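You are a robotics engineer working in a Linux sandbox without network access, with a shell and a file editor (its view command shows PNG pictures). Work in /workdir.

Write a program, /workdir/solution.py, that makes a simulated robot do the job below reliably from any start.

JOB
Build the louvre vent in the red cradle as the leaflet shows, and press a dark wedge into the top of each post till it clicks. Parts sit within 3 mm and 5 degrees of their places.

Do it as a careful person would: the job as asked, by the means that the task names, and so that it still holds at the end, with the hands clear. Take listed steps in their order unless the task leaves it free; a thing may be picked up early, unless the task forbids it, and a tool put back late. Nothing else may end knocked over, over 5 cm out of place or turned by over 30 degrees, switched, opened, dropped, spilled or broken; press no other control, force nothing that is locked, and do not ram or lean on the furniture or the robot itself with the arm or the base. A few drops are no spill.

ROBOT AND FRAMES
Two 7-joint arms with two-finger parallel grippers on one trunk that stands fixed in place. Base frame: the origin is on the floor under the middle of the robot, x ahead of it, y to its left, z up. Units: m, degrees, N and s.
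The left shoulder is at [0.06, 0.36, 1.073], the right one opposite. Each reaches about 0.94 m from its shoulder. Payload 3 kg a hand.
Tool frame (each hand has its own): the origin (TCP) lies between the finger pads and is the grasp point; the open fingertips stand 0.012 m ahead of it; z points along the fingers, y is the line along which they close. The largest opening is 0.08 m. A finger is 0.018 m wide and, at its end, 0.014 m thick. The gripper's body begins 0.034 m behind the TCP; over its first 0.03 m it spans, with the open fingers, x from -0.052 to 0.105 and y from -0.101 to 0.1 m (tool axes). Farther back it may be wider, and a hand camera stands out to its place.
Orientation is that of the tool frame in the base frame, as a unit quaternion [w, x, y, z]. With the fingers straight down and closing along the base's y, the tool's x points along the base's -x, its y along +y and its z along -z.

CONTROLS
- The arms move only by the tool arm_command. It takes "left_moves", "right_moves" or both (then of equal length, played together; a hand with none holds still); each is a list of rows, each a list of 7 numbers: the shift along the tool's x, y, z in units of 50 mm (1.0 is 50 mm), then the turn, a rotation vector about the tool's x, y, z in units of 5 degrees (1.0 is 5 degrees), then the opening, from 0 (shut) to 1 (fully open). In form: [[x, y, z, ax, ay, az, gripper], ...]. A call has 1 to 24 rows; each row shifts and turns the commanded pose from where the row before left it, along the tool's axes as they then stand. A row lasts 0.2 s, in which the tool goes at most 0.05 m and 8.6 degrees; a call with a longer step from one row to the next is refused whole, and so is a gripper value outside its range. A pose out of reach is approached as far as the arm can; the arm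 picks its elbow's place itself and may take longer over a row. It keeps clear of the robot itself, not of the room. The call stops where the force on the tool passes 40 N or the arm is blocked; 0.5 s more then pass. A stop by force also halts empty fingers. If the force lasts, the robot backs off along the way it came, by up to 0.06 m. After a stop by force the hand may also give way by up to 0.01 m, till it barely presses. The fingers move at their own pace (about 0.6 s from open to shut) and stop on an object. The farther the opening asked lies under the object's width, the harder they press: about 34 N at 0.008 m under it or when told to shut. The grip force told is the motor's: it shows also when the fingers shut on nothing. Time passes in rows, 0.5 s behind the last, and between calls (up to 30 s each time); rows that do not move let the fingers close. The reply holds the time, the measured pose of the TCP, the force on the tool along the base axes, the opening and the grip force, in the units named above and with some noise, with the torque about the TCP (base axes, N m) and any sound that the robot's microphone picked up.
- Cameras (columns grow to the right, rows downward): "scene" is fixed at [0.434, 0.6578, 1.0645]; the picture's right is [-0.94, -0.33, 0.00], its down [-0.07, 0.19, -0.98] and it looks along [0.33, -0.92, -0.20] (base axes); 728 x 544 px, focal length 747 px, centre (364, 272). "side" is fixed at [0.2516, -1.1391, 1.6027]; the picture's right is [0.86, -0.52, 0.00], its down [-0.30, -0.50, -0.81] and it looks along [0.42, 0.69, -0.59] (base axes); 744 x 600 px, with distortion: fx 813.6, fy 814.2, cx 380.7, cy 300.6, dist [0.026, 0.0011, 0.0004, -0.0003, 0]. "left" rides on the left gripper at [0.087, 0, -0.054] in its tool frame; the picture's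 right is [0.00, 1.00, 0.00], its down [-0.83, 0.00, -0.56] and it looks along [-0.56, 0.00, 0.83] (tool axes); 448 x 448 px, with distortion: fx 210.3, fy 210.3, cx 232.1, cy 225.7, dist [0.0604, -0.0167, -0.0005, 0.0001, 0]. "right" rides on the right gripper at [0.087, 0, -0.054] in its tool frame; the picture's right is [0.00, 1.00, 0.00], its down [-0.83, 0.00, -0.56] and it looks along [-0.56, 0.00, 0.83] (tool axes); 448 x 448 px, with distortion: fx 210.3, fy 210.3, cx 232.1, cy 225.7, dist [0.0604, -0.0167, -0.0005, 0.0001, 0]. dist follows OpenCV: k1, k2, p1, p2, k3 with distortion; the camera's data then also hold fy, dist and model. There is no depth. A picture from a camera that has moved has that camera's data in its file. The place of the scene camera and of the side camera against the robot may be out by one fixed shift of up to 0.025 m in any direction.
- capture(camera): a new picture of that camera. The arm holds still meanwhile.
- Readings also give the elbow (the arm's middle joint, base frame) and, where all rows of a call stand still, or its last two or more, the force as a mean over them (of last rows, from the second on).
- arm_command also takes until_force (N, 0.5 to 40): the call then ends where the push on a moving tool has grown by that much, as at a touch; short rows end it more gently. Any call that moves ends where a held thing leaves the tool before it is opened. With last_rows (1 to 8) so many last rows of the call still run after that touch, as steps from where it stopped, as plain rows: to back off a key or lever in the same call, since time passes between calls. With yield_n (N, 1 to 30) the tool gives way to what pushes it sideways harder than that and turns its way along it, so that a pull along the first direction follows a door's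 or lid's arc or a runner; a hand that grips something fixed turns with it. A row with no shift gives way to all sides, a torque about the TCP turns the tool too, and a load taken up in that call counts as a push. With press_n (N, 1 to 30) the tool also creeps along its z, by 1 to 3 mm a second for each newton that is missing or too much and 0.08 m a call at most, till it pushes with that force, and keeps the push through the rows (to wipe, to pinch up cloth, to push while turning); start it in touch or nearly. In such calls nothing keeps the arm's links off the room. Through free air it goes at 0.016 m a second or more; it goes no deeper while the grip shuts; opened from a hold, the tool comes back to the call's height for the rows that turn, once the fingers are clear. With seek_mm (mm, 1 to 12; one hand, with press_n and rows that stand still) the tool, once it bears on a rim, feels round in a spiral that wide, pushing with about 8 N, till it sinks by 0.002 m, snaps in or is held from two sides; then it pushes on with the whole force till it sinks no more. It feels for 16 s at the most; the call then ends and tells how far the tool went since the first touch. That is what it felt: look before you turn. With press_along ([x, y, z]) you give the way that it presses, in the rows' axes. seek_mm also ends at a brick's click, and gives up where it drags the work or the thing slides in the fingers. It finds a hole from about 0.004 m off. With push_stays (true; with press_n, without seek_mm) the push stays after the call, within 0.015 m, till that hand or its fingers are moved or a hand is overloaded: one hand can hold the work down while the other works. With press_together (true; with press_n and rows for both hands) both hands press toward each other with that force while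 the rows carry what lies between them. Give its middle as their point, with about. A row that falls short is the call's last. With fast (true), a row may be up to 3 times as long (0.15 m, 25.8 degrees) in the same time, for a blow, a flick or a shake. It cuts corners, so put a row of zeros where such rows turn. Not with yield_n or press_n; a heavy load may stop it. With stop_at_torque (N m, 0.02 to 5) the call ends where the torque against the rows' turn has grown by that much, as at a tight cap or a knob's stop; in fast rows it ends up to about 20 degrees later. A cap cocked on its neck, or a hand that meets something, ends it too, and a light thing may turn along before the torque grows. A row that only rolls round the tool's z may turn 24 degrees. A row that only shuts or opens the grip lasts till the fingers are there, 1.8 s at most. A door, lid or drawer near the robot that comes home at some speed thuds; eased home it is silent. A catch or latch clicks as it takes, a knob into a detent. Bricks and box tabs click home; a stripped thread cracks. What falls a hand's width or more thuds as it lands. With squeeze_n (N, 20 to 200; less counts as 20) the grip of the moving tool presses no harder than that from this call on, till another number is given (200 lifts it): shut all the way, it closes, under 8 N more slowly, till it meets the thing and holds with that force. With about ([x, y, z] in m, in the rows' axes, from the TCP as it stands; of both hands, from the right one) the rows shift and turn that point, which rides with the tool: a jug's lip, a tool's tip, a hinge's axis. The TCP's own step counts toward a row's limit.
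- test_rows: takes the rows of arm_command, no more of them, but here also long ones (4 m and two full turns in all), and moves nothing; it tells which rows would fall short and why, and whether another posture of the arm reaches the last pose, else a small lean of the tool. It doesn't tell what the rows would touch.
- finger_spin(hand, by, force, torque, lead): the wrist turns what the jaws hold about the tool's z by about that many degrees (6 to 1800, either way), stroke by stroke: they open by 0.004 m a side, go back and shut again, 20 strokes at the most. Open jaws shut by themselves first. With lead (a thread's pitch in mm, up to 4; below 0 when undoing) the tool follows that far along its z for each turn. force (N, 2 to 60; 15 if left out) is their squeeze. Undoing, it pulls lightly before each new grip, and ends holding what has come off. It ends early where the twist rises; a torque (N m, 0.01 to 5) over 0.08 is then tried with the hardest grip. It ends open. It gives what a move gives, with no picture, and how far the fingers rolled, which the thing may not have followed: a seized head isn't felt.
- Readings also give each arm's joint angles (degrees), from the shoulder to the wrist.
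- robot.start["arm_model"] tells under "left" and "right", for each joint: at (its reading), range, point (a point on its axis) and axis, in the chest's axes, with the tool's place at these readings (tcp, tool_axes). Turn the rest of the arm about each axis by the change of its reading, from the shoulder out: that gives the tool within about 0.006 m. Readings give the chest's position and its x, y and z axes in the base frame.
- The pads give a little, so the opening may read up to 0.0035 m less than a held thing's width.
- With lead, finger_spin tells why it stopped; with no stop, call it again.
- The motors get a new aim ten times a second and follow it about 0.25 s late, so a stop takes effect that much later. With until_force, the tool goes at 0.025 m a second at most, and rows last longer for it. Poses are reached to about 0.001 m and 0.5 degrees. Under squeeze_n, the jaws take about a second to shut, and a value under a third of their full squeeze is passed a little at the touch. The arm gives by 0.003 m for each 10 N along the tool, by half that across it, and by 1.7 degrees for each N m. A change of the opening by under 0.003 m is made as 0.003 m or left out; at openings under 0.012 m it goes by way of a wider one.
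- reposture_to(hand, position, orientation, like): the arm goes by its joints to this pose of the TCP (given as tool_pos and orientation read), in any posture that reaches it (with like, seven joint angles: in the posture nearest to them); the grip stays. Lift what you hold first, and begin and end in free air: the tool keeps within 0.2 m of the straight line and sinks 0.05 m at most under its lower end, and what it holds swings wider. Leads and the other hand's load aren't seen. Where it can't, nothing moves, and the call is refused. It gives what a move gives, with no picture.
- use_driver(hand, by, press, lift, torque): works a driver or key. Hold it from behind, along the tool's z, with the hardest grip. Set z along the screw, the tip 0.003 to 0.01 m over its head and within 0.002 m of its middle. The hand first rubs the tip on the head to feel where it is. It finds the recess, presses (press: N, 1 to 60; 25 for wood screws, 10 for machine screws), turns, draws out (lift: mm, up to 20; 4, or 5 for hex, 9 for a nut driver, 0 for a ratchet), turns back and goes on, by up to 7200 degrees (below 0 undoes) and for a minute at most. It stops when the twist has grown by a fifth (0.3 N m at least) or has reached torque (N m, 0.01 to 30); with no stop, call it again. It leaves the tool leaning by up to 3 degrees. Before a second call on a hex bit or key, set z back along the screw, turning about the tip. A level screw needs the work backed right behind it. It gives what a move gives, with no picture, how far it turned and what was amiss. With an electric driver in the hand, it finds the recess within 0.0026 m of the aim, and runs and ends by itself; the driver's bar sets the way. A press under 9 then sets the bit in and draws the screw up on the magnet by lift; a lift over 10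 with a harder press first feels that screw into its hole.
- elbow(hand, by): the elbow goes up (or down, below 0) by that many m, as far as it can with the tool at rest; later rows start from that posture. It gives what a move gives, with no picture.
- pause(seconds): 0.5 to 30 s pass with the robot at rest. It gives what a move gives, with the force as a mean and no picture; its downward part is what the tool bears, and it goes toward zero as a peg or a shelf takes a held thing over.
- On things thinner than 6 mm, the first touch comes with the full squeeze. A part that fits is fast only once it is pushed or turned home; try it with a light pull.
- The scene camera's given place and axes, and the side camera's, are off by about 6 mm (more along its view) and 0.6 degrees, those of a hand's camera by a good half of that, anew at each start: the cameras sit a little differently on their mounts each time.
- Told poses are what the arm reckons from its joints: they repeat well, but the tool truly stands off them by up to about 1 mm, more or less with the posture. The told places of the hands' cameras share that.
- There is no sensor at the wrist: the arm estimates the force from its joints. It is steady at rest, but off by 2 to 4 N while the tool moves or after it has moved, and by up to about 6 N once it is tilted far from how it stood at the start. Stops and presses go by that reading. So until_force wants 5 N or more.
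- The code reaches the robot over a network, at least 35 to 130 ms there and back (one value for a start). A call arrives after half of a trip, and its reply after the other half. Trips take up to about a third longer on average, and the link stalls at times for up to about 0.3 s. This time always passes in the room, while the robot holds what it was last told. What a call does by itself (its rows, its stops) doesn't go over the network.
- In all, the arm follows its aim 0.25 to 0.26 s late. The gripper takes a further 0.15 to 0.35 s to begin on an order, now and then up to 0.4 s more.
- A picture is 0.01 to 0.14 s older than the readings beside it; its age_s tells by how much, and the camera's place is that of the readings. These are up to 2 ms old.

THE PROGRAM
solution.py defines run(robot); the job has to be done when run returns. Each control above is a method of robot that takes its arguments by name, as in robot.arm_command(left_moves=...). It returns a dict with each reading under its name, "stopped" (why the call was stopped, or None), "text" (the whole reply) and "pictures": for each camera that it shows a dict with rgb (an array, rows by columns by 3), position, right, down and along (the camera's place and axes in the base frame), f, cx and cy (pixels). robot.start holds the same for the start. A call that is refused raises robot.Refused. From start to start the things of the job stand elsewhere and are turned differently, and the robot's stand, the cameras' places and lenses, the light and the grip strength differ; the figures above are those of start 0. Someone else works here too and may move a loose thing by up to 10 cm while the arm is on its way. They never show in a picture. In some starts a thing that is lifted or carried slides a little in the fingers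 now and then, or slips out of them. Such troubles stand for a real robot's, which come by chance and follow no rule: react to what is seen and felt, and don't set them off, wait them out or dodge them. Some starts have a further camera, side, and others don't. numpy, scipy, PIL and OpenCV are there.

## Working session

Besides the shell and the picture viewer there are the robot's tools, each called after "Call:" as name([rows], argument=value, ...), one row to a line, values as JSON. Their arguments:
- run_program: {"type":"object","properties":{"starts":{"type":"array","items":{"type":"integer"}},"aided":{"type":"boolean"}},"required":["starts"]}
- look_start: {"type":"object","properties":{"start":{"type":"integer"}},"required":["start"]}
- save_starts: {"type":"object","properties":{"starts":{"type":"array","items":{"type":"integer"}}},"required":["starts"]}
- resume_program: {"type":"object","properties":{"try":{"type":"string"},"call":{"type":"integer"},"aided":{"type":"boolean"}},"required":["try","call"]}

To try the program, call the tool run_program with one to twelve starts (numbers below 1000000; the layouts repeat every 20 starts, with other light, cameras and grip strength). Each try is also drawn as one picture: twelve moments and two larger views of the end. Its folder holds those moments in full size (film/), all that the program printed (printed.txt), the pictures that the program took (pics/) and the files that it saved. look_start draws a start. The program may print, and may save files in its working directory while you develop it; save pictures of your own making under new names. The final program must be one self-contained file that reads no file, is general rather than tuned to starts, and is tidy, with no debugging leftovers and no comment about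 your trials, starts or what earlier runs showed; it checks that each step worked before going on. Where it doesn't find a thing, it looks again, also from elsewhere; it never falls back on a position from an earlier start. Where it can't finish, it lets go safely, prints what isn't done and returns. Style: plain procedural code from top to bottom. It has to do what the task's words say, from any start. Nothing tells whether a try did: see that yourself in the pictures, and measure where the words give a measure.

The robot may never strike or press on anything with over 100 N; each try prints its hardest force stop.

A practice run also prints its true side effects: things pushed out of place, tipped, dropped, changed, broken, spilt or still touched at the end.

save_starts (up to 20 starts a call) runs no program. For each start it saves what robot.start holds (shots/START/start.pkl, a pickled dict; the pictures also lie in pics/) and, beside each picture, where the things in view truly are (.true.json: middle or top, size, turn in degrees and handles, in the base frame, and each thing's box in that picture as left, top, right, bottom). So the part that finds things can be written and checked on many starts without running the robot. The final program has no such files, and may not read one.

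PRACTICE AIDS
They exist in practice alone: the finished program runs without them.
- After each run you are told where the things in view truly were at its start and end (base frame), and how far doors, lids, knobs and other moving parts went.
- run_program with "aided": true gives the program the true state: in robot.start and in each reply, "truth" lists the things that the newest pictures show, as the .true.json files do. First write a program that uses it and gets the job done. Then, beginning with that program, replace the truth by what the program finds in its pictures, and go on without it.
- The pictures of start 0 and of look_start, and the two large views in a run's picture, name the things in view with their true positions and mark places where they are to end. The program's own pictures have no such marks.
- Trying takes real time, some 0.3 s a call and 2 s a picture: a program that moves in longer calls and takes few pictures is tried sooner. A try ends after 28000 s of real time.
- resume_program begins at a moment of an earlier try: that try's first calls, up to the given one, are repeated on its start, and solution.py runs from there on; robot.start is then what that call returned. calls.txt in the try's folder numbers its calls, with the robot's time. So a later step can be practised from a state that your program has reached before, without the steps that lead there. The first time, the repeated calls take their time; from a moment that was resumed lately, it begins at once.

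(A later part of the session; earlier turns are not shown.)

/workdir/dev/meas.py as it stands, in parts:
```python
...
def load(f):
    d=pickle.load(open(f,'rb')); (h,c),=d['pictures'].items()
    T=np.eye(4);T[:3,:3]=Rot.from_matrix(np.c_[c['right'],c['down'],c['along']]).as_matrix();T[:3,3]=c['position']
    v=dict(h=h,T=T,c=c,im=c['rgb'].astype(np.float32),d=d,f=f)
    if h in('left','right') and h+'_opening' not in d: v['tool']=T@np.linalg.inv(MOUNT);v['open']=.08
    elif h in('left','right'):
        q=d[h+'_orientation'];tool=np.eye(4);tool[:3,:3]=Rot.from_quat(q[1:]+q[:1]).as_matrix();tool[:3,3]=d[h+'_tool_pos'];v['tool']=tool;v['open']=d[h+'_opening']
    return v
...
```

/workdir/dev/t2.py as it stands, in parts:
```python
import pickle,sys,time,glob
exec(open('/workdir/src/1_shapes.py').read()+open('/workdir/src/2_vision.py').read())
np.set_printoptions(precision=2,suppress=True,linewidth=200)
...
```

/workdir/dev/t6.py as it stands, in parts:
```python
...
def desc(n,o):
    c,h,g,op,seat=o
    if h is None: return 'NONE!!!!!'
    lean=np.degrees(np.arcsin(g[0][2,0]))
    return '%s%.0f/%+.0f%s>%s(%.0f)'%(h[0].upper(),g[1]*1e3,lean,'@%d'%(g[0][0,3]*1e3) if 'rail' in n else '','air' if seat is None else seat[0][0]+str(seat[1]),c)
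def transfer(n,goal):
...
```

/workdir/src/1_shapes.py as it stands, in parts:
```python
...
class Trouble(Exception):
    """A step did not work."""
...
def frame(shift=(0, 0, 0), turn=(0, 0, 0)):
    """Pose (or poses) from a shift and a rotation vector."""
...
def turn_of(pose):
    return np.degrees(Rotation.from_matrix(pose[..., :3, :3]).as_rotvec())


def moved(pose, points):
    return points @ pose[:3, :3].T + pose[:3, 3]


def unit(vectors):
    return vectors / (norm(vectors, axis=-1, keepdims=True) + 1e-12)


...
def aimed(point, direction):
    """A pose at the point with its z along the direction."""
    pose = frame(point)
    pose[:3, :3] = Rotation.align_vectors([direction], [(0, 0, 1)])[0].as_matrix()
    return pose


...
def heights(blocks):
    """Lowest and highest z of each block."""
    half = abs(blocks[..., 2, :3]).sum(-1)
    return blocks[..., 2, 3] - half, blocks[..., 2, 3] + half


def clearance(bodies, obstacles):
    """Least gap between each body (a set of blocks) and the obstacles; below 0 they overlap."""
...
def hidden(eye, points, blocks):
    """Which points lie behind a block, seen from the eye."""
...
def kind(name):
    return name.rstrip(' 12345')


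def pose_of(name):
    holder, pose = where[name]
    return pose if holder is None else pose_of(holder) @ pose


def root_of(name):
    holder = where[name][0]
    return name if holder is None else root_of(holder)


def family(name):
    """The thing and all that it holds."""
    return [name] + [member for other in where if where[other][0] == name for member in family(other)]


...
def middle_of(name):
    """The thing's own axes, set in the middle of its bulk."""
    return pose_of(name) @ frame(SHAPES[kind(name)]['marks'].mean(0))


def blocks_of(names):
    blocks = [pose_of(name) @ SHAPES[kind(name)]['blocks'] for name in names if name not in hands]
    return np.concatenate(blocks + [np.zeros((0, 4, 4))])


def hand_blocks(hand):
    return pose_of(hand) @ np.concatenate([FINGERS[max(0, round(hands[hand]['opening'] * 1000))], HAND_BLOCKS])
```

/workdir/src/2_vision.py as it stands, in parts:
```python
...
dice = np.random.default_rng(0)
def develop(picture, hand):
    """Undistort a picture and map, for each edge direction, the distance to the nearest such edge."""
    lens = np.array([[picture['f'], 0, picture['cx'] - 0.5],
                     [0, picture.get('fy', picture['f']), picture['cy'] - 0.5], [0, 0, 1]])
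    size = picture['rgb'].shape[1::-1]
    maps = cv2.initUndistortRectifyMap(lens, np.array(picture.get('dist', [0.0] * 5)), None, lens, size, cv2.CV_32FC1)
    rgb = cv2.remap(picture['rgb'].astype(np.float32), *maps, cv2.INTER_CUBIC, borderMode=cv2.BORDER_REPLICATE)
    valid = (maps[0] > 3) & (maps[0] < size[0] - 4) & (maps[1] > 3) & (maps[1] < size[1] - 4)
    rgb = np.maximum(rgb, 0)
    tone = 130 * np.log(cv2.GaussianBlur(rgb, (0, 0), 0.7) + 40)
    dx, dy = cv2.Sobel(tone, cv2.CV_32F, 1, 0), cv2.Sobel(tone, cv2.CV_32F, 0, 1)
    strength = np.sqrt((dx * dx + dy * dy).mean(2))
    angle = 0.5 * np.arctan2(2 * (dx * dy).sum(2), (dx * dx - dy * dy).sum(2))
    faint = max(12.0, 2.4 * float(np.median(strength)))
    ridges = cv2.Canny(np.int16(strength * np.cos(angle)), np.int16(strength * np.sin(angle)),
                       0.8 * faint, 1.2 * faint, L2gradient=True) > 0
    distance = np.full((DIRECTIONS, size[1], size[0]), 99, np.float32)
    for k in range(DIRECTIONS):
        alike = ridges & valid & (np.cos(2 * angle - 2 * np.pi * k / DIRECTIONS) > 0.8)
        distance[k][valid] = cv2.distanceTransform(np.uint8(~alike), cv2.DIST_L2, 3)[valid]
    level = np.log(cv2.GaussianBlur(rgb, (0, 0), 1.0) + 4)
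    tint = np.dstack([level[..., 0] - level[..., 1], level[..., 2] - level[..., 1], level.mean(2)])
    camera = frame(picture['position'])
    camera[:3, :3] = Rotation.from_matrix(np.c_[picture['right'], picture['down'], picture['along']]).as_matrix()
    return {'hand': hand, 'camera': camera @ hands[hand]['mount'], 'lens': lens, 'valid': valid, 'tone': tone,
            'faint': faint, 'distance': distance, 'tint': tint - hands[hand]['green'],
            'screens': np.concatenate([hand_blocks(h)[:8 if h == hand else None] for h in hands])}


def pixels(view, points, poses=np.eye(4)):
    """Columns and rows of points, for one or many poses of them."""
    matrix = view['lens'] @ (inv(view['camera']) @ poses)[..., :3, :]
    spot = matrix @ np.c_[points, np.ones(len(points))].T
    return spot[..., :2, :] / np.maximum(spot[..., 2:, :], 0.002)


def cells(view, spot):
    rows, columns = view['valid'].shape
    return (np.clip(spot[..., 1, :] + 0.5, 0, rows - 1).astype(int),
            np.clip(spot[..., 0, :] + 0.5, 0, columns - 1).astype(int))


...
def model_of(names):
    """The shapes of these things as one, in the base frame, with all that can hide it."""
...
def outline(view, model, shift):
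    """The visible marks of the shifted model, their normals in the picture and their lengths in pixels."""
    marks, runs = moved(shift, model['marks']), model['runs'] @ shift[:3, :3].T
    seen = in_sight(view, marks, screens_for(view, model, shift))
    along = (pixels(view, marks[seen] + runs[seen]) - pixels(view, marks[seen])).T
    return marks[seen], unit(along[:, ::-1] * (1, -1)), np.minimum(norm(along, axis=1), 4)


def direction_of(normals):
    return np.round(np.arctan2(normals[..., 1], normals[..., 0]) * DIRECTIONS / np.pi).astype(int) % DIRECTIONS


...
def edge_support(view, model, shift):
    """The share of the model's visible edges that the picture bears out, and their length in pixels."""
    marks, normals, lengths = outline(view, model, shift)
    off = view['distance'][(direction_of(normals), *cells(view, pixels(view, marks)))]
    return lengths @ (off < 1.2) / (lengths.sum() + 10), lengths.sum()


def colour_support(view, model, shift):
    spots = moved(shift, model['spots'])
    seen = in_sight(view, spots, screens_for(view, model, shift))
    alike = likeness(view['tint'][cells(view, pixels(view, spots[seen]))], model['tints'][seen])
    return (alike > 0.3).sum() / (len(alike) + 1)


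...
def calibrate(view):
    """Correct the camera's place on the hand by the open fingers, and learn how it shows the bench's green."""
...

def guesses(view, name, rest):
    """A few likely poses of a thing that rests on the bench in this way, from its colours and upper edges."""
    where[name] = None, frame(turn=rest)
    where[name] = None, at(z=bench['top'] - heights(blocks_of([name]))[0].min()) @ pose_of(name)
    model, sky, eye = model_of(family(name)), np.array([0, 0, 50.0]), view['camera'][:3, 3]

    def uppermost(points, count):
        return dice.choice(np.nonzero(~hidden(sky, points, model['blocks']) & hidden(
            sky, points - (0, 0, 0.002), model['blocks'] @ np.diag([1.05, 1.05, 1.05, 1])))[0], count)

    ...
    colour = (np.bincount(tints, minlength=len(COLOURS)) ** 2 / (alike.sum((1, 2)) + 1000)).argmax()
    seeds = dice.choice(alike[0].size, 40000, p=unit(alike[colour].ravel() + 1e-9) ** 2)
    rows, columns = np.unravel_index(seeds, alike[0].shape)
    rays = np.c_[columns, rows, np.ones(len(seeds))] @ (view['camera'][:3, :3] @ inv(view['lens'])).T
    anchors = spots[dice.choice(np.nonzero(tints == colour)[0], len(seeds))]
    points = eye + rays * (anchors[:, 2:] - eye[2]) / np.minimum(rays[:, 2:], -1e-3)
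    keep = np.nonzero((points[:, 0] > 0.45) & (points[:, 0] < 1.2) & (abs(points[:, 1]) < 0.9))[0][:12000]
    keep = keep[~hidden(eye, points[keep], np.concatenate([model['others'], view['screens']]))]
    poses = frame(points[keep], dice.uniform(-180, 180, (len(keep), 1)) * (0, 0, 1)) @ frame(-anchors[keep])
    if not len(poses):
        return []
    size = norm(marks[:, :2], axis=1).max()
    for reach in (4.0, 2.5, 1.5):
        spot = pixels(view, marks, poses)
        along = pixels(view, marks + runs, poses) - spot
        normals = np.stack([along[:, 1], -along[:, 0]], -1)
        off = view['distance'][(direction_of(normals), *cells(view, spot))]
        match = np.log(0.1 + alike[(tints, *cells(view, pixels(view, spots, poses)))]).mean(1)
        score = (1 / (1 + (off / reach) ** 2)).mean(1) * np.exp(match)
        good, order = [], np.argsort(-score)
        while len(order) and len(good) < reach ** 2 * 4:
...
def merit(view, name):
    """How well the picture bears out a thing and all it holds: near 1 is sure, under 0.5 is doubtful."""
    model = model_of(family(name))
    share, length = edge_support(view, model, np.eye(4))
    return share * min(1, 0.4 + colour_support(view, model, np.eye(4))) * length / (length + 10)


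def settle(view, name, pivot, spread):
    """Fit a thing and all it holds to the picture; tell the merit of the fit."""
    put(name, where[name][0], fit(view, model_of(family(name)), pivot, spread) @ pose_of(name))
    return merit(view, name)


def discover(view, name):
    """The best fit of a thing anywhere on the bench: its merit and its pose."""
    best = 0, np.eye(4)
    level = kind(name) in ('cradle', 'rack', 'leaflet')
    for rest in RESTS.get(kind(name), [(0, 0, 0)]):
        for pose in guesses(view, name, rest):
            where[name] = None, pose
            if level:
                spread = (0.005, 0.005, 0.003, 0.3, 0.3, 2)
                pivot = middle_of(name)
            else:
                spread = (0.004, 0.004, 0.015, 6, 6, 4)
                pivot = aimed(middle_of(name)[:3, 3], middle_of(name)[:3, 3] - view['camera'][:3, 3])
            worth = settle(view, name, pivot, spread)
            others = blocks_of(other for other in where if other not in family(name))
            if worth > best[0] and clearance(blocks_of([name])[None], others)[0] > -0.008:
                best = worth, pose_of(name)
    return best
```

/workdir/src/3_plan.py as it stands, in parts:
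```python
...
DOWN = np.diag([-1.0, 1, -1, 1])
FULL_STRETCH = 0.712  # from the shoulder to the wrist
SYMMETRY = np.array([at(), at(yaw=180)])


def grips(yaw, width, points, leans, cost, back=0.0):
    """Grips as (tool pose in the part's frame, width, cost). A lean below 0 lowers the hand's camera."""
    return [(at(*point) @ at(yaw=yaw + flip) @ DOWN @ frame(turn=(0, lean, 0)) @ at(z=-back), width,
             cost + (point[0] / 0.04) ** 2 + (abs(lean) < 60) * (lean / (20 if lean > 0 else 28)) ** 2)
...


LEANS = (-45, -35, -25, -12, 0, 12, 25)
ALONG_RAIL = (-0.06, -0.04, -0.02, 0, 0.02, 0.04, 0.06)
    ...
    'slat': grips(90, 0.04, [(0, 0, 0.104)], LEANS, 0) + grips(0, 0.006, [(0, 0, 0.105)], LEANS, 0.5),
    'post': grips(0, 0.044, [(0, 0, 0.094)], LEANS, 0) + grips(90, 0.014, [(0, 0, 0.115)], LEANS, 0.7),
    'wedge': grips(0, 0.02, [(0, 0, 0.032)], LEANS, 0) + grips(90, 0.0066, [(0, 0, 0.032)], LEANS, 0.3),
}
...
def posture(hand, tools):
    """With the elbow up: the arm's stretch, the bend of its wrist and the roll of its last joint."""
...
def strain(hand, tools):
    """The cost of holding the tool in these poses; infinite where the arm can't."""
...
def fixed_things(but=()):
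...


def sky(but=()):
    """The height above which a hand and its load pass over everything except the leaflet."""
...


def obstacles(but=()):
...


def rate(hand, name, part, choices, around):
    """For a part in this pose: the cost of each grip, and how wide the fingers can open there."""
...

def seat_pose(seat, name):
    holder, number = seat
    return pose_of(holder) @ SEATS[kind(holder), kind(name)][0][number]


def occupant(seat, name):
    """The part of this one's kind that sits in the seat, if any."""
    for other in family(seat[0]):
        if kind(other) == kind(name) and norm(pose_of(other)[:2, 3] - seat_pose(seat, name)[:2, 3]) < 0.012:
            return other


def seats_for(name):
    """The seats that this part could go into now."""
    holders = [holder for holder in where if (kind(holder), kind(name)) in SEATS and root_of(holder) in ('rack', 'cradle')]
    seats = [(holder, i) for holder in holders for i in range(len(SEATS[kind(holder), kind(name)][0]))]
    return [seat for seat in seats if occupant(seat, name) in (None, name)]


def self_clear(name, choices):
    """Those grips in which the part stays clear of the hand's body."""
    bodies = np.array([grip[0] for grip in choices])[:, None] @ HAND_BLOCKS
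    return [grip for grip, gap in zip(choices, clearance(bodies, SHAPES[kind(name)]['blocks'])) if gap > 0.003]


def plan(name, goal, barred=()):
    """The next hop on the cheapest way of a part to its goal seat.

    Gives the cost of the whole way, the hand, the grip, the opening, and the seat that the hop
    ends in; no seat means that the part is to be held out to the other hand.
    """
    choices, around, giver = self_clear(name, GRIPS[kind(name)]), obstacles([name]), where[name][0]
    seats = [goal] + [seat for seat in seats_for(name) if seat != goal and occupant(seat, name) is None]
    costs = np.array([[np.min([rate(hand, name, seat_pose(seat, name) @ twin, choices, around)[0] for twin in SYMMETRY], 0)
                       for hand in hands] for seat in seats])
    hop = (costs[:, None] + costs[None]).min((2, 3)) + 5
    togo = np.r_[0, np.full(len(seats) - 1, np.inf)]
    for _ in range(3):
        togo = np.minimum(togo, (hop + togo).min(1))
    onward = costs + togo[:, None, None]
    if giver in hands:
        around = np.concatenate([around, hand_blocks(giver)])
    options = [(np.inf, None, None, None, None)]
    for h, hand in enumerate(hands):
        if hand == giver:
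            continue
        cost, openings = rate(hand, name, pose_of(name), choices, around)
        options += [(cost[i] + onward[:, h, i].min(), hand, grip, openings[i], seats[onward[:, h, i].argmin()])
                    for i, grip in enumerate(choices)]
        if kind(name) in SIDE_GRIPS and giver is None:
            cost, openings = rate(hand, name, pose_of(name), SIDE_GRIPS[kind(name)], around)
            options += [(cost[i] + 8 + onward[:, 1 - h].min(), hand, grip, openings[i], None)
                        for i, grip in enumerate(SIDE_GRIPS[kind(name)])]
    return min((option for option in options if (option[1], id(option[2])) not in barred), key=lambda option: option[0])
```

```bash
cd /workdir; python3 - <<'E'
p='src/3_plan.py';s=open(p).read()
s=s.replace("LEANS = (-45, -35, -25, -12, 0, 12, 25)","LEANS = (-45, -35, -25, -12, 0, 12, 25, 35)")
s=s.replace("""    'post': grips(0, 0.044, [(0, 0, 0.094)], LEANS, 0) + grips(90, 0.014, [(0, 0, 0.115)], LEANS, 0.7),
""","""    'post': grips(0, 0.044, [(0, 0, 0.094)], LEANS, 0) + grips(0, 0.022, [(0, 0, 0.115)], LEANS, 0.5)
    + grips(90, 0.014, [(0, 0, 0.115)], LEANS, 0.7),
""")
a=s.index('def seat_pose');b=s.index('def self_clear')
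s=s[:a]+'''def seat_pose(seat, name):
    """A seat is a holder and the number of its hole, or 'bench' and the number of a spot to stand on."""
    holder, number = seat
    if holder == 'bench':
        return at(z=bench['top']) @ BENCH_SPOTS[number]
    return pose_of(holder) @ SEATS[kind(holder), kind(name)][0][number]


def occupant(seat, name):
    """The part of this one's kind that sits in the seat, if any."""
    for other in family(seat[0]):
        if kind(other) == kind(name) and norm(pose_of(other)[:2, 3] - seat_pose(seat, name)[:2, 3]) < 0.012:
            return other


def free_seats(name):
    holders = [holder for holder in where if (kind(holder), kind(name)) in SEATS and root_of(holder) in ('rack', 'cradle')]
    seats = [(holder, i) for holder in holders for i in range(len(SEATS[kind(holder), kind(name)][0]))]
    return [seat for seat in seats if occupant(seat, name) is None]


def free_spots(name):
    spots = [('bench', i) for i in range(len(BENCH_SPOTS))]
    bodies = np.array([seat_pose(spot, name) for spot in spots])[:, None] @ SHAPES[kind(name)]['blocks']
    return [spot for spot, gap in zip(spots, clearance(bodies, blocks_of(fixed_things([name])))) if gap > 0.025][:3]


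'''+s[b:]
s=s.replace("""    seats = [goal] + [seat for seat in seats_for(name) if seat != goal and occupant(seat, name) is None]
""","""    seats = [goal] + [seat for seat in free_seats(name) if seat != goal] + free_spots(name)
""")
s=s.replace("""                       for hand in hands] for seat in seats])
""","""                       for hand in hands] for seat in seats])
    costs[[seat[0] == 'bench' for seat in seats]] += 6
""")
s=s.replace("SYMMETRY = np.array([at(), at(yaw=180)])\n","SYMMETRY = np.array([at(), at(yaw=180)])\nBENCH_SPOTS = [at(x, y) for x in (0.64, 0.70, 0.76, 0.82) for y in (0, 0.05, -0.05, 0.1, -0.1)]\n")
s=s.replace("def plan(name, goal, barred=()):","def plan(name, goal):")
s=s.replace("    return min((option for option in options if (option[1], id(option[2])) not in barred), key=lambda option: option[0])","    return min(options, key=lambda option: option[0])")
open(p,'w').write(s)
E
cat > src/4_move.py <<'E'


# ---------------------------------------------------------------- moving and looking

def note(reply):
    """Take over the readings of a reply."""
    for hand, state in hands.items():
        w, x, y, z = reply[hand + '_orientation']
        pose = frame(reply[hand + '_tool_pos'])
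        pose[:3, :3] = Rotation.from_quat([x, y, z, w]).as_matrix()
        where[hand] = None, pose
        state['opening'], state['force'] = reply[hand + '_opening'], np.array(reply[hand + '_wrist_force'])
    return reply


def other_than(hand):
    return 'left' if hand == 'right' else 'right'


def load_of(hand):
    return family(hand)[1:]


def follow(robot, hand, poses, pace=0.049, **options):
    """Move the tool through the poses; the reply of the last call."""
    rows, last = [], pose_of(hand)
    for pose in poses:
        shift, turn = (inv(last) @ pose)[:3, 3], turn_of(inv(last) @ pose)
        count = int(max(norm(shift) / pace, norm(turn) / 8.5)) + 1
        for i in range(count):
            step = shift @ frame(turn=turn * i / count)[:3, :3]
            rows.append(np.r_[step / count / 0.05, turn / count / 5, hands[hand]['aperture'] / 0.08].tolist())
        last = pose
    for first in range(0, len(rows), 24):
        reply = note(robot.arm_command(**{hand + '_moves': rows[first:first + 24]}, **options))
        if reply['stopped']:
            break
    return reply


def miss(pose, goal):
    """The distance and the angle between two poses."""
    return norm(pose[:3, 3] - goal[:3, 3]), norm(turn_of(inv(pose) @ goal))


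def move(robot, hand, poses, **options):
    """Move through free air to the last of the poses, and check the arrival."""
    for _ in range(2):
        stopped = follow(robot, hand, poses, **options)['stopped']
        if stopped:
            raise Trouble(f'the {hand} hand was stopped: {stopped}')
        distance, angle = miss(pose_of(hand), poses[-1])
        if distance < 0.005 and angle < 2:
            return
        poses = poses[-1:]
    raise Trouble(f'the {hand} arm fell short')


def set_fingers(robot, hand, aperture):
    hands[hand]['aperture'] = min(aperture, 0.08)
    return note(robot.arm_command(**{hand + '_moves': [[0, 0, 0, 0, 0, 0, hands[hand]['aperture'] / 0.08]]}))


def bulk_of(hand):
    """The blocks of a hand and its load, in the tool frame."""
    return inv(pose_of(hand)) @ np.concatenate([hand_blocks(hand), blocks_of(load_of(hand))])


def raised(hand, pose, height):
    """The pose lifted until the hand and its load are above the height."""
    return at(z=max(0, height - heights(pose @ bulk_of(hand))[0].min())) @ pose


def swing_and_yaw(pose):
    swing = aimed((0, 0, 0), -pose[:3, 2])
    level = inv(swing) @ pose @ DOWN
    return turn_of(swing), np.degrees(np.arctan2(level[1, 0], level[0, 0]))


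def travel(robot, hand, goal, height=0.0):
    """Go up, over everything and down to the goal, turning the way that the last joint allows."""
    start, height = pose_of(hand), max(height, sky())
    (swing, yaw), (last_swing, last_yaw) = swing_and_yaw(start), swing_and_yaw(goal)
    first, last = raised(hand, start, height), raised(hand, goal, height)
    ways = []
    for turn in (last_yaw - yaw + 180) % 360 - 180 + np.array([0, 360, -360]):
        count = int(max(miss(first, last)[0] / 0.046, np.hypot(turn, norm(last_swing - swing)) / 8)) + 2
        share = np.linspace(0, 1, count)[:, None]
        way = frame(first[:3, 3] + share * (last - first)[:3, 3], swing + share * (last_swing - swing))
        way = way @ frame(turn=(yaw + share * turn) * (0, 0, 1)) @ DOWN
        ways.append((abs(np.diff(posture(hand, way)[2])).max() > 120, count, way))
    way = [raised(hand, pose, height) for pose in min(ways, key=lambda option: option[:2])[2]]
    leaflet, bulk = blocks_of(name for name in where if name == 'leaflet'), bulk_of(hand)
    for pose in way[1:-1]:
        while posture(hand, pose)[0] > FULL_STRETCH or clearance(pose @ bulk[None], leaflet)[0] < 0.02:
            pose[:2, 3] += 0.005 * unit(hands[hand]['shoulder'][:2] - pose[:2, 3])
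    ends = [pose for pose, end in ((way[0], start),) if miss(pose, end)[0] > 0.002]
    move(robot, hand, ends + way[1:] + [goal] * int(miss(way[-1], goal)[0] > 0.002))


def park(robot, hand):
    """Take a hand out of the other's way and bring its elbow back up."""
    rest = at(0.47, hands[hand]['shoulder'][1] * 1.25, 1.08) @ DOWN
    if miss(pose_of(hand), rest)[0] > 0.03:
        travel(robot, hand, rest)


def look(robot, hand):
    return develop(robot.capture(camera=hand)['pictures'][hand], hand)
E
cat > src/5_job.py <<'E'


# ---------------------------------------------------------------- keeping track of things

SURE, DOUBTFUL = 0.62, 0.45
LOOKOUTS = [('right', at(0.66, -0.30, 1.12)), ('left', at(0.66, 0.20, 1.12)),
            ('right', at(0.70, -0.05, 1.06)), ('left', at(0.68, 0.42, 1.06)), ('right', at(0.70, -0.50, 1.06)),
            ('left', at(0.60, 0.05, 1.02)), ('right', at(0.60, -0.20, 1.02))]


def best_fit(view, name, pivot, spreads):
    """Fit with each of the spreads; a wider one has to fit clearly better to be believed."""
    start, best = where[name], (-1, None)
    for spread in spreads:
        where[name] = start
        worth = settle(view, name, pivot, spread)
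        if worth > best[0] + 0.05:
            best = worth, where[name]
    where[name] = best[1]
    return best[0]


def track(view, name, anywhere=False):
    """Update a thing that stands on the bench, with all it holds; it may have been shifted."""
    start = where[name]
    if name in ('cradle', 'rack', 'leaflet'):
        spreads = [(0.003, 0.003, 0.002, 0.3, 0.3, 1), (0.012, 0.012, 0.002, 0.3, 0.3, 5)]
    else:
        spreads = [(0.003, 0.003, 0.003, 2, 2, 2), (0.01, 0.01, 0.008, 6, 6, 6)]
    worth = best_fit(view, name, middle_of(name), spreads)
    if worth < SURE or anywhere:
        near = where[name]
        found, pose = discover(view, name, start[1])
        where[name] = near
        if found > worth + 0.05:
            worth, where[name] = found, (None, pose)
    if worth < DOUBTFUL:
        where[name] = start
    return worth >= DOUBTFUL


def track_seated(view, name):
    """Update a part that sits in a holder, where it has a little play and may lean."""
    if 'rail' in name:
        return best_fit(view, name, pose_of(name), [(0.0006, 0.0005, 0.0005, 0.3, 0.2, 0.2), (0.002, 0.002, 0.004, 3, 2, 1)])
    return best_fit(view, name, pose_of(name), [(0.0003, 0.0003, 0.001, 0.7, 0.7, 0.7), (0.001, 0.001, 0.005, 3, 3, 2)])


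def track_held(view, name):
    """Update a part in the fingers, where it can slide along the pads and turn on them."""
    return best_fit(view, name, pose_of(where[name][0]), [(0.001, 0.0004, 0.001, 0.3, 0.6, 0.5), (0.005, 0.0006, 0.005, 0.5, 6, 1)])


def observe(robot, hand, name, anywhere=False):
    """Look at a thing from where the hand is, and update it, its holders and the hand's load."""
    view = look(robot, hand)
    for part in load_of(hand):
        track_held(view, part)
    chain = [name]
    while where[chain[0]][0] not in (None, *hands):
        chain.insert(0, where[chain[0]][0])
    if where[chain[0]][0] in hands:
        seen = best_fit(view, name, middle_of(name), [(0.003, 0.003, 0.003, 1, 1, 1), (0.008, 0.008, 0.008, 5, 5, 5)]) > DOUBTFUL
    else:
        seen = track(view, chain[0], anywhere)
    if not seen:
        raise Trouble(f'the {kind(chain[0])} is not where it was')
    for part in chain[1:]:
        track_seated(view, part)
    return view


def view_from(robot, hand, pose):
    park(robot, other_than(hand))
    if not load_of(hand):
        hands[hand]['aperture'] = 0.08
    travel(robot, hand, pose @ DOWN)
    return look(robot, hand)


def survey(robot):
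    """Calibrate both cameras and find the things of the job."""
    views = []
    for hand, pose in LOOKOUTS[:2]:
        for nudge in (at(), at(x=-0.06, z=-0.05), at(x=-0.1, z=-0.1)):
            travel(robot, hand, nudge @ pose @ DOWN)
            views.append(look(robot, hand))
            if calibrate(views[-1]):
                break
            views.pop()
        else:
            raise Trouble(f"the {hand} hand's camera does not show its fingers")
    for name in ('cradle', 'rack', 'leaflet', 'top rail', 'bottom rail'):
        where[name] = None, np.eye(4)
        for i, seat in enumerate(SEATS['rack', 'slat'][0] * (name == 'rack')):
            where[f'slat {i + 1}'] = 'rack', seat
        found, pose = max((discover(view, name) for view in views), key=lambda result: result[0])
        where[name] = None, pose
        if found < DOUBTFUL:
            raise Trouble(f'the {name} is not to be seen')
    bench['top'] = (pose_of('cradle')[2, 3] + pose_of('rack')[2, 3]) / 2
    view = views[1]
    track(view, 'rack')
    for part in ('post', 'wedge'):
        for i, seat in enumerate(SEATS['rack', part][0]):
            where[f'{part} {i + 1}'] = 'rack', seat
    for name in ('post 1', 'post 2'):
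        if merit(view, name) < 0.3:
            found, pose = max((discover(view, name) for view in views), key=lambda result: result[0])
            where[name] = None, pose


# ---------------------------------------------------------------- picking up and seating

def which_end_up(view, name):
    """Tell a lying post's long, split tenon from its short one."""
    best = -1, None
    start = pose_of(name)
    for turn in (np.eye(4), at(z=0.114) @ frame(turn=(0, 180, 0))):
        where[name] = None, start @ turn
        settle(view, name, middle_of(name), (0.001, 0.001, 0.001, 1, 1, 1))
        model = model_of([name])
        ends = abs(SHAPES['post']['marks'][:, 2] - 0.057) > 0.05
        share = edge_support(view, dict(model, marks=model['marks'][ends], runs=model['runs'][ends]), np.eye(4))[0]
        best = max(best, (share, where[name]), key=lambda option: option[0])
    where[name] = best[1]


def pick(robot, name, hand, grip, opening):
    """Take a part with this grip. False if it lies so much otherwise than thought that a new plan is due."""
    giver = where[name][0] if where[name][0] in hands else None
    height = max(sky(), heights(blocks_of([name]))[1].max() + 0.02)
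    if not giver:
        park(robot, other_than(hand))
    hands[hand]['aperture'] = min(opening, 0.08)
    expected = pose_of(name)
    travel(robot, hand, raised(hand, expected @ grip[0], height), height)
    for anywhere in (True, False):
        view = observe(robot, hand, name, anywhere)
        if kind(name) == 'post' and where[name][0] is None and pose_of(name)[2, 2] < 0.7:
            which_end_up(view, name)
        distance, angle = miss(pose_of(name), expected)
        if distance > 0.02 or angle > 15:
            return False
        hover = raised(hand, pose_of(name) @ grip[0], heights(blocks_of([name]))[1].max() + 0.015)
        if pose_of(hand)[2, 3] - hover[2, 3] < 0.035:
            break
        move(robot, hand, [hover])
    goal = pose_of(name) @ grip[0]
    move(robot, hand, [at(z=0.03) @ goal])
    follow(robot, hand, [at(z=0.02) @ goal, goal], pace=0.005, until_force=8)
    if miss(pose_of(hand), goal)[0] > 0.005:
        move(robot, hand, [at(z=0.04) @ pose_of(hand)])
        raise Trouble(f'the fingers met something on their way down to the {kind(name)}')
    set_fingers(robot, hand, 0)
    if abs(hands[hand]['opening'] - grip[1]) > 0.003:
        set_fingers(robot, hand, opening)
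        move(robot, hand, [at(z=0.04) @ pose_of(hand)])
        raise Trouble(f'the fingers did not close on the {kind(name)}')
    where[name] = hand, inv(grip[0])
    hands[hand]['width'] = grip[1]
    if giver:
        set_fingers(robot, giver, hands[giver]['width'] + 0.02)
        move(robot, giver, [pose_of(giver) @ at(z=-0.14)])
        park(robot, giver)
    else:
        move(robot, hand, [at(z=0.01) @ goal, at(z=0.03) @ goal], pace=0.02)
    return True


def hold_out(robot, name, goal):
    """Hold a part upright from the side, where the other hand can best take it."""
    hand, held = where[name]
    side = np.sign(hands[hand]['shoulder'][1])
    tools = np.array([at(0.63, 0, sky() + 0.1, yaw) @ inv(held) for yaw in range(0, 360, 15)])
    tool = tools[np.argmin(strain(hand, tools) + 3 * (tools[:, :2, 2] @ (-0.34, 0.94 * side)))]
    travel(robot, hand, tool)


def viewpoint(hand, holder, tool):
    """A pose near the tool's goal from which the hand's camera sees most of the holder past its load."""
    eye, marks, bulk = inv(pose_of(hand)) @ hands[hand]['camera'], model_of(family(holder))['marks'], bulk_of(hand)
    best = -np.inf, tool
    for x, y in itertools.product((0, 0.05), (-0.14, -0.1, -0.07, 0.07, 0.1, 0.14)):
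        pose = raised(hand, frame((tool @ (x, y, 0, 0))[:3] * (1, 1, 0)) @ tool, sky())
        local = moved(inv(pose @ eye), marks)
        seen = (abs(local[:, :2]).max(1) < 0.9 * local[:, 2]) & ~hidden((pose @ eye)[:3, 3], marks, pose @ bulk)
        worth = (seen / norm(local, axis=1)).sum() / len(marks) - 5 * abs(y) - 0.3 * strain(hand, pose)
        if worth > best[0] and clearance(pose @ bulk[None], obstacles())[0] > 0.012:
            best = worth, pose
    return best[1]


def insert(robot, name, seat):
    """Set the held part into a seat and let go. False if the seat has moved so that a new plan is due."""
    hand, holder = where[name][0], seat[0]
    depth = 0 if holder == 'bench' else SEATS[kind(holder), kind(name)][1]
    held = [(inv(where[name][1]), hands[hand]['width'], 0)]
    ratings = [rate(hand, name, seat_pose(seat, name) @ twin, held, obstacles()) for twin in SYMMETRY]
    (cost, opening), twin = min(zip(ratings, SYMMETRY), key=lambda option: option[0][0][0])
    if not np.isfinite(cost[0]):
        return False

    def tool(lift):
        return at(z=lift) @ seat_pose(seat, name) @ twin @ inv(where[name][1])

    for attempt in range(4):
        expected = seat_pose(seat, name)
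        if 'rail' in name:
            travel(robot, hand, viewpoint(hand, holder, tool(0)))
            observe(robot, hand, holder, True)
        elif attempt == 0:
            travel(robot, hand, raised(hand, tool(0), sky()))
            if holder != 'bench':
                observe(robot, hand, holder, True)
        if miss(seat_pose(seat, name), expected)[0] > 0.02:
            return insert(robot, name, seat)
        if 'rail' in name:
            travel(robot, hand, tool(depth + 0.012))
        elif attempt or pose_of(hand)[2, 3] > tool(depth + 0.04)[2, 3]:
            move(robot, hand, [tool(depth + 0.035), tool(depth + 0.02)])
            if holder != 'bench':
                observe(robot, hand, holder)
        move(robot, hand, [tool(depth + 0.01), tool(depth + 0.005)])
        follow(robot, hand, [tool(depth + 0.003), tool(-0.003)], pace=0.003, until_force=7)
        short = pose_of(hand)[2, 3] - tool(0)[2, 3]
        if short > 0.004 and attempt > 0 and holder != 'bench':
            feel(robot, hand)
            short = pose_of(hand)[2, 3] - tool(0)[2, 3]
        if short < 0.004:
            break
        move(robot, hand, [at(z=depth + 0.008 - short) @ pose_of(hand)], pace=0.02)
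    else:
        raise Trouble(f'the {kind(name)} does not go into its seat')
    if kind(name) == 'wedge' and holder == 'top rail' and seat == hands[hand]['goal']:
        press_home(robot, hand, name)
    set_fingers(robot, hand, opening[0])
    put(name, None if holder == 'bench' else holder, seat_pose(seat, name) @ twin)
    move(robot, hand, [at(z=0.035) @ pose_of(hand)], pace=0.025)
    return True


def feel(robot, hand):
    """Feel round for the hole with the part bearing on its rim."""
    down = (-pose_of(hand)[2, :3]).tolist()
    return note(robot.arm_command(**{hand + '_moves': [[0] * 7] * 5}, press_n=10, seek_mm=3, press_along=down))


def press_home(robot, hand, name):
    """Press straight down, harder each time, until the wedge clicks."""
    for force in (20, 28, 36):
        reply = follow(robot, hand, [at(z=-0.024) @ pose_of(hand)], pace=0.002, until_force=force)
        if 'snap' in str(reply.get('heard')):
            clicked.add(name)
            return


def sits(name, seat):
    """Whether a part, as last seen, is well within its tolerance of the seat."""
    if where[name][0] != seat[0]:
        return False
    middle = frame(SHAPES[kind(name)]['marks'].mean(0))
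    distance, angle = min((miss(middle_of(name), seat_pose(seat, name) @ twin @ middle) for twin in SYMMETRY),
                          key=lambda pair: pair[1])
    return distance < 0.0025 and angle < (5 if kind(name) == 'wedge' else 2)


def bring(robot, name, goal):
    """Carry a part to its seat, hop by hop, and see that it sits."""
    troubles = 0
    for _ in range(16):
        if sits(name, goal):
            return
        try:
            cost, hand, grip, opening, seat = plan(name, goal)
            if hand is None:
                raise Trouble(f'no arm can bring the {kind(name)} to its seat')
            hands[hand]['goal'] = goal
            if not pick(robot, name, hand, grip, opening):
                continue
            if seat is None:
                hold_out(robot, name, goal)
            elif insert(robot, name, seat):
                observe(robot, hand, name)
            else:
                raise Trouble('seat out of reach')
        except Trouble as trouble:
            print(trouble)
            troubles += 1
            if troubles > 2 or root_of(name) in hands:
                raise
    raise Trouble(f'the {kind(name)} does not come to sit')


# ---------------------------------------------------------------- the job

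STEPS = [('cradle', 'bottom rail'), ('bottom rail', 'slat'), ('bottom rail', 'post'),
         ('bottom rail', 'top rail'), ('top rail', 'wedge')]
clicked = set()


def fill(robot, holder, part):
    """Fill all the holder's seats for this kind of part, the hardest to reach first."""
    goals = [(holder, i) for i in range(len(SEATS[holder, part][0]))]
    parts = [name for name in where if kind(name) == part]
    while goals:
        ways = [min((plan(name, goal)[0], name, goal) for name in parts) for goal in goals]
        _, name, goal = max(ways, key=lambda way: way[0] if way[0] < 16 else -way[0])
        bring(robot, name, goal)
        goals.remove(goal)
        parts.remove(name)


def run(robot):
    start = robot.start
    for hand in ('left', 'right'):
        chest = np.array(start['chest position']) + np.array(start['arm_model'][hand]['point'][1]) @ start['chest axes']
        hands[hand] = {'shoulder': chest, 'aperture': 0.08, 'mount': np.eye(4), 'green': np.zeros(3)}
    note(start)
    try:
        survey(robot)
        for holder, part in STEPS:
            fill(robot, holder, part)
        for hand in hands:
            park(robot, hand)
        print('The vent is built.')
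    except Trouble as trouble:
        print('Not done:', trouble)
E
python3 - <<'E'
p='/workdir/src/2_vision.py';s=open(p).read()
s=s.replace("def guesses(view, name, rest):","def guesses(view, name, rest, near):")
s=s.replace("""    poses = frame(points[keep], dice.uniform(-180, 180, (len(keep), 1)) * (0, 0, 1)) @ frame(-anchors[keep])
""","""    poses = frame(points[keep], dice.uniform(-180, 180, (len(keep), 1)) * (0, 0, 1)) @ frame(-anchors[keep])
    if near is not None:
        placed = poses @ pose_of(name)
        poses = poses[(norm(placed[:, :2, 3] - near[:2, 3], axis=1) < 0.16) & (norm(turn_of(inv(near) @ placed), axis=1) < 80)]
""")
s=s.replace("def discover(view, name):\n    \"\"\"The best fit of a thing anywhere on the bench: its merit and its pose.\"\"\"","def discover(view, name, near=None):\n    \"\"\"The best fit of a thing on the bench, anywhere or near a pose: its merit and its pose.\"\"\"")
s=s.replace("guesses(view, name, rest):\n            where","guesses(view, name, rest, near):\n            where")
s=s.replace("""    return {'hand': hand, 'camera': camera @ hands[hand]['mount'], 'lens'""","""    camera = camera @ hands[hand]['mount']
    hands[hand]['eye'] = inv(pose_of(hand)) @ camera
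    return {'hand': hand, 'camera': camera, 'lens'""")
open(p,'w').write(s)
p='/workdir/src/5_job.py';s=open(p).read()
s=s.replace("inv(pose_of(hand)) @ hands[hand]['camera']","hands[hand]['eye']")
open(p,'w').write(s)
E
cat > dev/debug.py <<'E'


# ================= development only
import os, pickle, time, copy, traceback
_S = {'n': 0, 't': 0, 'call': 0}
def _fmt(P): return '[%.4f %.4f %.4f|%s]' % (*P[:3, 3], ' '.join('%.1f' % a for a in turn_of(P)))
def _wrap(name, after=None, before=None):
    f = globals()[name]
    def g(*a, **k):
        if before: before(*a, **k)
        r = f(*a, **k)
        if after: after(r, *a, **k)
        return r
    globals()[name] = g
def _overlay(v, sc=2):
    im = np.uint8(np.clip(np.exp(v['tone'] / 130) - 40, 0, 255))[..., ::-1]
    im = cv2.resize(im, None, fx=sc, fy=sc, interpolation=cv2.INTER_CUBIC)
    names = [n for n in where if n not in hands]
    if names:
        marks, n, l = outline(v, model_of(names), np.eye(4)); ok = v['distance'][(direction_of(n), *cells(v, pixels(v, marks)))] < 1.2
        for p, o in zip(pixels(v, marks).T, ok): cv2.circle(im, tuple(np.round((p + .5) * sc - .5).astype(int)), 1, (0, 255, 255) if o else (255, 0, 255), -1)
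    return im
def _flush():
    if _S.get('view') is not None:
        cv2.imwrite('v%03d.jpg' % _S['vn'], _overlay(_S['view']), [cv2.IMWRITE_JPEG_QUALITY, 88]); _S['view'] = None
class _Robot:
    def __init__(self, r): self.r = r; self.start = r.start
    def __getattr__(self, n):
        def call(**k):
            if n != 'test_rows': _flush()
            _S['call'] += 1
            pickle.dump((where, hands, bench, globals().get('clicked')), open('state%03d.pkl' % (_S['call'] - 1), 'wb')) if n == 'capture' else None
            r = getattr(self.r, n)(**k)
            _S['t'] = r.get('t', _S['t']); _S['reply'] = r
            if r.get('heard'): print('      HEARD', r['heard'])
            if n == 'capture': _S['pic'] = {a: b for a, b in r['pictures'][k['camera']].items()}
            return r
        return call
def _look(v, robot, hand):
    _S['view'] = v; _S['vn'] = _S['call']; print('   look', _S['call'], hand, 't=%.0f' % _S['t'], 'faint %.0f' % v['faint'])
    pickle.dump((_S['pic'], hand), open('pic%03d.pkl' % _S['call'], 'wb'))
_wrap('look', _look)
def _bf0(view, name, *a): _S['before'] = pose_of(name)
def _bf(r, view, name, pivot, spreads):
    D = inv(pivot) @ pose_of(name) @ inv(_S['before']) @ pivot; m = model_of(family(name)); e, l = edge_support(view, m, np.eye(4))
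    print('     fit %-11s %.2f (e%.2f c%.2f L%d) d %s mm %s deg' % (name, r, e, colour_support(view, m, np.eye(4)), l, np.round(D[:3, 3] * 1e3, 1), np.round(turn_of(D), 1)))
_wrap('best_fit', _bf, _bf0)
_wrap('discover', lambda r, view, name, *a: print('     discover', name, view['hand'], '%.2f' % r[0], _fmt(r[1])))
def _follow(r, robot, hand, poses, **k):
    if r['stopped'] or 'until_force' in k or miss(pose_of(hand), poses[-1])[0] > .002:
        print('    follow', _S['call'], hand, 'err', np.round((pose_of(hand) - poses[-1])[:3, 3] * 1e3, 1), np.round(turn_of(pose_of(hand) @ inv(poses[-1])), 1), 'F', hands[hand]['force'], 'o', hands[hand]['opening'], (r['stopped'] or '')[:90])
_wrap('follow', _follow)
_wrap('travel', lambda r, robot, hand, goal, *a: print('    travel', _S['call'], hand, np.round(goal[:3, 3], 3), 'q', _S['reply'][hand + '_joint angles'], 'est', np.round(posture(hand, pose_of(hand)), 3)))
_wrap('pick', None, lambda robot, name, hand, grip, opening, *a: print('PICK', _S['call'], 't=%.0f' % _S['t'], name, hand, 'w%.0f lean %.0f x%.0f' % (grip[1] * 1e3, np.degrees(np.arcsin(np.clip(grip[0][2, 0], -1, 1))), grip[0][0, 3] * 1e3), 'open %.3f' % opening, _fmt(pose_of(name))))
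_wrap('insert', None, lambda robot, name, seat, *a: print('INSERT', _S['call'], 't=%.0f' % _S['t'], name, seat))
_wrap('feel', lambda r, *a: print('    feel', r['stopped'], r['text'][-200:]))
_wrap('set_fingers', lambda r, robot, hand, a: print('    fingers', hand, a, '->', hands[hand]['opening'], r[hand + '_gripper_force'], hands[hand]['force']))
_wrap('calibrate', lambda r, v: print('     calibrate', r, _fmt(hands[v['hand']]['mount']), hands[v['hand']]['green']))
_run = run
def run(robot):
    np.set_printoptions(suppress=True, linewidth=200); t = time.time()
    try: _run(_Robot(robot))
    except Exception: traceback.print_exc(file=__import__('sys').stdout)
    _flush()
    for n in where: print('  END', n, where[n][0], _fmt(middle_of(n)) if n not in hands else '')
    print('robot time %.0f real %.0f cpu %.0f calls %d' % (_S['t'], time.time() - t, time.process_time(), _S['call']))
E
cat > build.sh <<'E'
#!/bin/bash
cd /workdir; cat src/[1-9]_*.py > solution.py
[ "$1" = final ] || cat dev/debug.py >> solution.py
python3 -c "exec(open('/workdir/solution.py').read())" && wc -l solution.py
E
chmod +x build.sh; ./build.sh; python3 dev/t6.py 5 16 18
```

```text
1204 solution.py
-- 5 cradle [ 0.81 -0.2 ] -157 rack [0.79 0.18] leaf [ 1.13 -0.22]Traceback (most recent call last):
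  File "/workdir/dev/t6.py", line 28, in <module>
    line+=transfer(n,g)+' ';goals.remove(g);parts.remove(n)
          ~~~~~~~~^^^^^
  File "/workdir/dev/t6.py", line 14, in transfer
    put(n,o[4][0],seat_pose(o[4],n))
    ~~~^^^^^^^^^^^^^^^^^^^^^^^^^^^^^
  File "/workdir/src/1_shapes.py", line 251, in put
    where[name] = holder, pose if holder is None else inv(pose_of(holder)) @ pose
                                                          ~~~~~~~^^^^^^^^
  File "/workdir/src/1_shapes.py", line 236, in pose_of
    holder, pose = where[name]
                   ~~~~~^^^^^^
KeyError: 'bench'
```

```bash
cd /workdir; sed -i "s/put(n,o\[4\]\[0\],seat_pose/put(n,None if o[4][0]=='bench' else o[4][0],seat_pose/; s/seat\[0\]\[0\]+str/seat[0][:2]+str/" dev/t6.py; python3 dev/t6.py 5 16 18; wc -l src/*
```

```text
-- 5 cradle [ 0.81 -0.2 ] -157 rack [0.79 0.18] leaf [ 1.13 -0.22]
   R44/+0@0>cr0(1) | R40/-35>bo4(6) L40/-12>ra4(13)+R40/-35>bo2(6) L40/-12>ra4(13)+R40/-35>bo3(6) L40/-12>ra4(13)+R40/-35>bo1(6) L40/-12>ra4(13)+R40/-35>bo0(6) | L44/+0>ra1(8)+R44/-12>bo1(2) NONE!!!!! | R44/+0@0>bo0(1) | L20/+0>be0(25)+R20/-25>to0(6) L20/+0>be0(19)+R20/+0>to1(1) |  4s
-- 16 cradle [ 0.78 -0.21] 37 rack [0.72 0.07] leaf [ 0.96 -0.25]
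   R44/+0@0>cr0(1) | R40/-12>bo4(1) R40/+12>bo3(4) R40/+12>bo2(4) R40/-25>bo1(7) L40/-12>ra4(8)+R40/+0>bo0(1) | R44/+0>bo0(1) NONE!!!!! | R44/+0@0>bo0(1) | R20/-25>to1(4) R20/+0>to0(1) |  4s
-- 18 cradle [ 0.84 -0.17] -49 rack [0.77 0.12] leaf [ 1.  -0.2]
   R44/-8@0>cr0(2) | R40/-25>bo1(12)+R6/-25>bo4(4) L6/-35>bo0(19)+R40/-45>bo3(8) L6/-12>ra4(13)+R40/-25>bo2(4) L6/-12>ra4(12)+R40/-25>bo1(4) L6/-35>bo0(10) | R14/-25>bo1(6) L44/-75>air(9)+R44/+0>bo0(1) | R44/-8@20>bo0(2) | R7/-25>to1(4) L20/-12>to0(2) |  4s
  265 src/1_shapes.py
  272 src/2_vision.py
  164 src/3_plan.py
  109 src/4_move.py
  328 src/5_job.py
 1138 total
```

Call:
run_program(starts=[1])

```text
start 1: the program ran to its end; ended at 70 s after 40 calls; force stops 0; side effects: lv lower is still touched; picture: runs/007_start1/film.png
truly, at the start (base frame, m): red vent cradle middle [0.703, -0.249, 0.755], turned 134.0 degrees; dark bottom rail middle [0.741, -0.49, 0.762], turned -7.0 degrees; light top rail middle [0.769, -0.62, 0.759], turned 162.0 degrees; pale slat middle [0.765, 0.16, 0.804], turned -47.0 degrees; pale slat middle [0.763, 0.116, 0.804], turned -47.0 degrees; pale slat middle [0.762, 0.072, 0.804], turned -47.0 degrees; pale slat middle [0.76, 0.028, 0.804], turned -47.0 degrees; pale slat middle [0.758, -0.016, 0.804], turned -47.0 degrees; tenoned post middle [0.685, 0.165, 0.812], turned -92.0 degrees; tenoned post middle [0.678, -0.015, 0.812], turned -92.0 degrees; dark wedge middle [0.682, 0.1, 0.773], turned -92.0 degrees; dark wedge middle [0.681, 0.05, 0.773], turned -92.0 degrees; slat rack middle [0.722, 0.073, 0.754], turned -92.0 degrees; orange work shirt middle [0.723, 0.43, 0.751], its own corners (two of the hem, then the upper outer ends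) [[0.88, 0.476, 0.748], [0.88, 0.384, 0.75], [0.778, 0.33, 0.75], [0.778, 0.531, 0.75]], the middle of its top edge [0.906, 0.43, 0.742], 29% lying open; vent rail board middle [0.736, -0.532, 0.744], turned -97.0 degrees
truly, at the end (base frame, m): red vent cradle middle [0.703, -0.249, 0.755], turned 134.0 degrees; dark bottom rail middle [0.707, -0.253, 0.784], turned -46.0 degrees; light top rail middle [0.769, -0.62, 0.759], turned 162.0 degrees; pale slat middle [0.765, 0.16, 0.804], turned -47.0 degrees; pale slat middle [0.763, 0.116, 0.804], turned -47.0 degrees; pale slat middle [0.762, 0.072, 0.804], turned -47.0 degrees; pale slat middle [0.76, 0.028, 0.804], turned -47.0 degrees; pale slat middle [0.758, -0.016, 0.804], turned -47.0 degrees; tenoned post middle [0.685, 0.165, 0.812], turned -92.0 degrees; tenoned post middle [0.678, -0.015, 0.812], turned -92.0 degrees; dark wedge middle [0.682, 0.1, 0.773], turned -92.0 degrees; dark wedge middle [0.681, 0.05, 0.773], turned -92.0 degrees; vent rail board middle [0.736, -0.532, 0.744], turned -97.0 degrees; louvre vent leaflet middle [1.035, -0.197, 0.873], turned -82.0 degrees; slat rack middle [0.722, 0.073, 0.754], turned -92.0 degrees; orange work shirt middle [0.723, 0.43, 0.751], its own corners (two of the hem, then the upper outer ends) [[0.88, 0.476, 0.748], [0.88, 0.384, 0.75], [0.778, 0.33, 0.75], [0.778, 0.531, 0.75]], the middle of its top edge [0.906, 0.43, 0.742], 29% lying open
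 4 (right hand): the force on the tool changed by as much as was asked; the 
    feel stopped in row 5 (right hand): it sank and bears again, or is held from two sides; the commanded pose is now the measured one 0, 1.0731]
chest axes: [[1.0, 0.0, 0.0], [0.0, 1.0, 0.0], [0.0, 0.0, 1.0]]
stopped in row 5 (right hand): it sank and bears again, or is held from two sides; the commanded pose is now the measured one
    follow 34 right err [ 1.4  1.3 -0.8] [-0.2  0.4 -0.1] F [-0.9  1.2 -0.8] o 0.0437 
    travel 34 right [ 0.659 -0.3    0.916] q [12.3, 21.2, -7.0, 114.1, 5.4, 46.0, 47.9] est [ 0.522 45.919 50.285]
   look 35 right t=59 faint 25
     fit bottom rail 0.93 (e0.94 c0.90 L1224) d [-0.1  0.  -0.4] mm [ 0.   0.2 -0.2] deg
     fit cradle      0.92 (e0.97 c0.56 L841) d [-0.4  0.1  0. ] mm [-0.1 -0.   0. ] deg
     discover cradle right 0.94 [0.7100 -0.2518 0.7345|-0.0 -0.1 134.1]
    travel 36 right [ 0.71  -0.252  0.801] q [13.4, 40.8, -4.5, 100.9, 7.4, 38.8, 50.2] est [ 0.575 38.475 53.191]
    follow 38 right err [-0.3 -0.5 19.4] [-0.1  0.2 -0. ] F [-1.  -0.5  2.5] o 0.0437 stopped in row 3 (right hand): the force on the tool changed by as much as was asked; the 
    feel stopped in row 5 (right hand): it sank and bears again, or is held from two sides; the commanded pose is now the measured one 0, 1.0731]
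chest axes: [[1.0, 0.0, 0.0], [0.0, 1.0, 0.0], [0.0, 0.0, 1.0]]
stopped in row 5 (right hand): it sank and bears again, or is held from two sides; the commanded pose is now the measured one
the bottom rail does not go into its seat
Not done: the bottom rail does not go into its seat
  END left None 
  END right None 
  END cradle None [0.7100 -0.2511 0.7508|-0.4 -0.4 134.0]
  END rack None [0.7254 0.0734 0.7586|-0.1 -0.2 -92.2]
  END slat 1 rack [0.7645 0.1601 0.8033|-0.2 -0.2 -47.2]
  END slat 2 rack [0.7628 0.1162 0.8034|-0.2 -0.2 -47.2]
  END slat 3 rack [0.7611 0.0722 0.8036|-0.2 -0.2 -47.2]
  END slat 4 rack [0.7594 0.0282 0.8038|-0.2 -0.2 -47.2]
  END slat 5 rack [0.7577 -0.0157 0.8039|-0.2 -0.2 -47.2]
  END leaflet None [1.0119 -0.1999 0.8722|-0.1 0.0 -81.4]
  END top rail None [0.7707 -0.6211 0.7608|9.1 0.0 -17.5]
  END bottom rail right [0.7071 -0.2529 0.7876|0.1 -0.2 -45.8]
  END post 1 rack [0.6847 0.1653 0.8122|-0.1 -0.2 -92.2]
  END post 2 rack [0.6777 -0.0146 0.8129|-0.1 -0.2 -92.2]
  END wedge 1 rack [0.6822 0.1002 0.7730|-0.1 -0.2 -92.2]
  END wedge 2 rack [0.6803 0.0502 0.7732|-0.1 -0.2 -92.2]
robot time 70 real 112 cpu 12 calls 40
```

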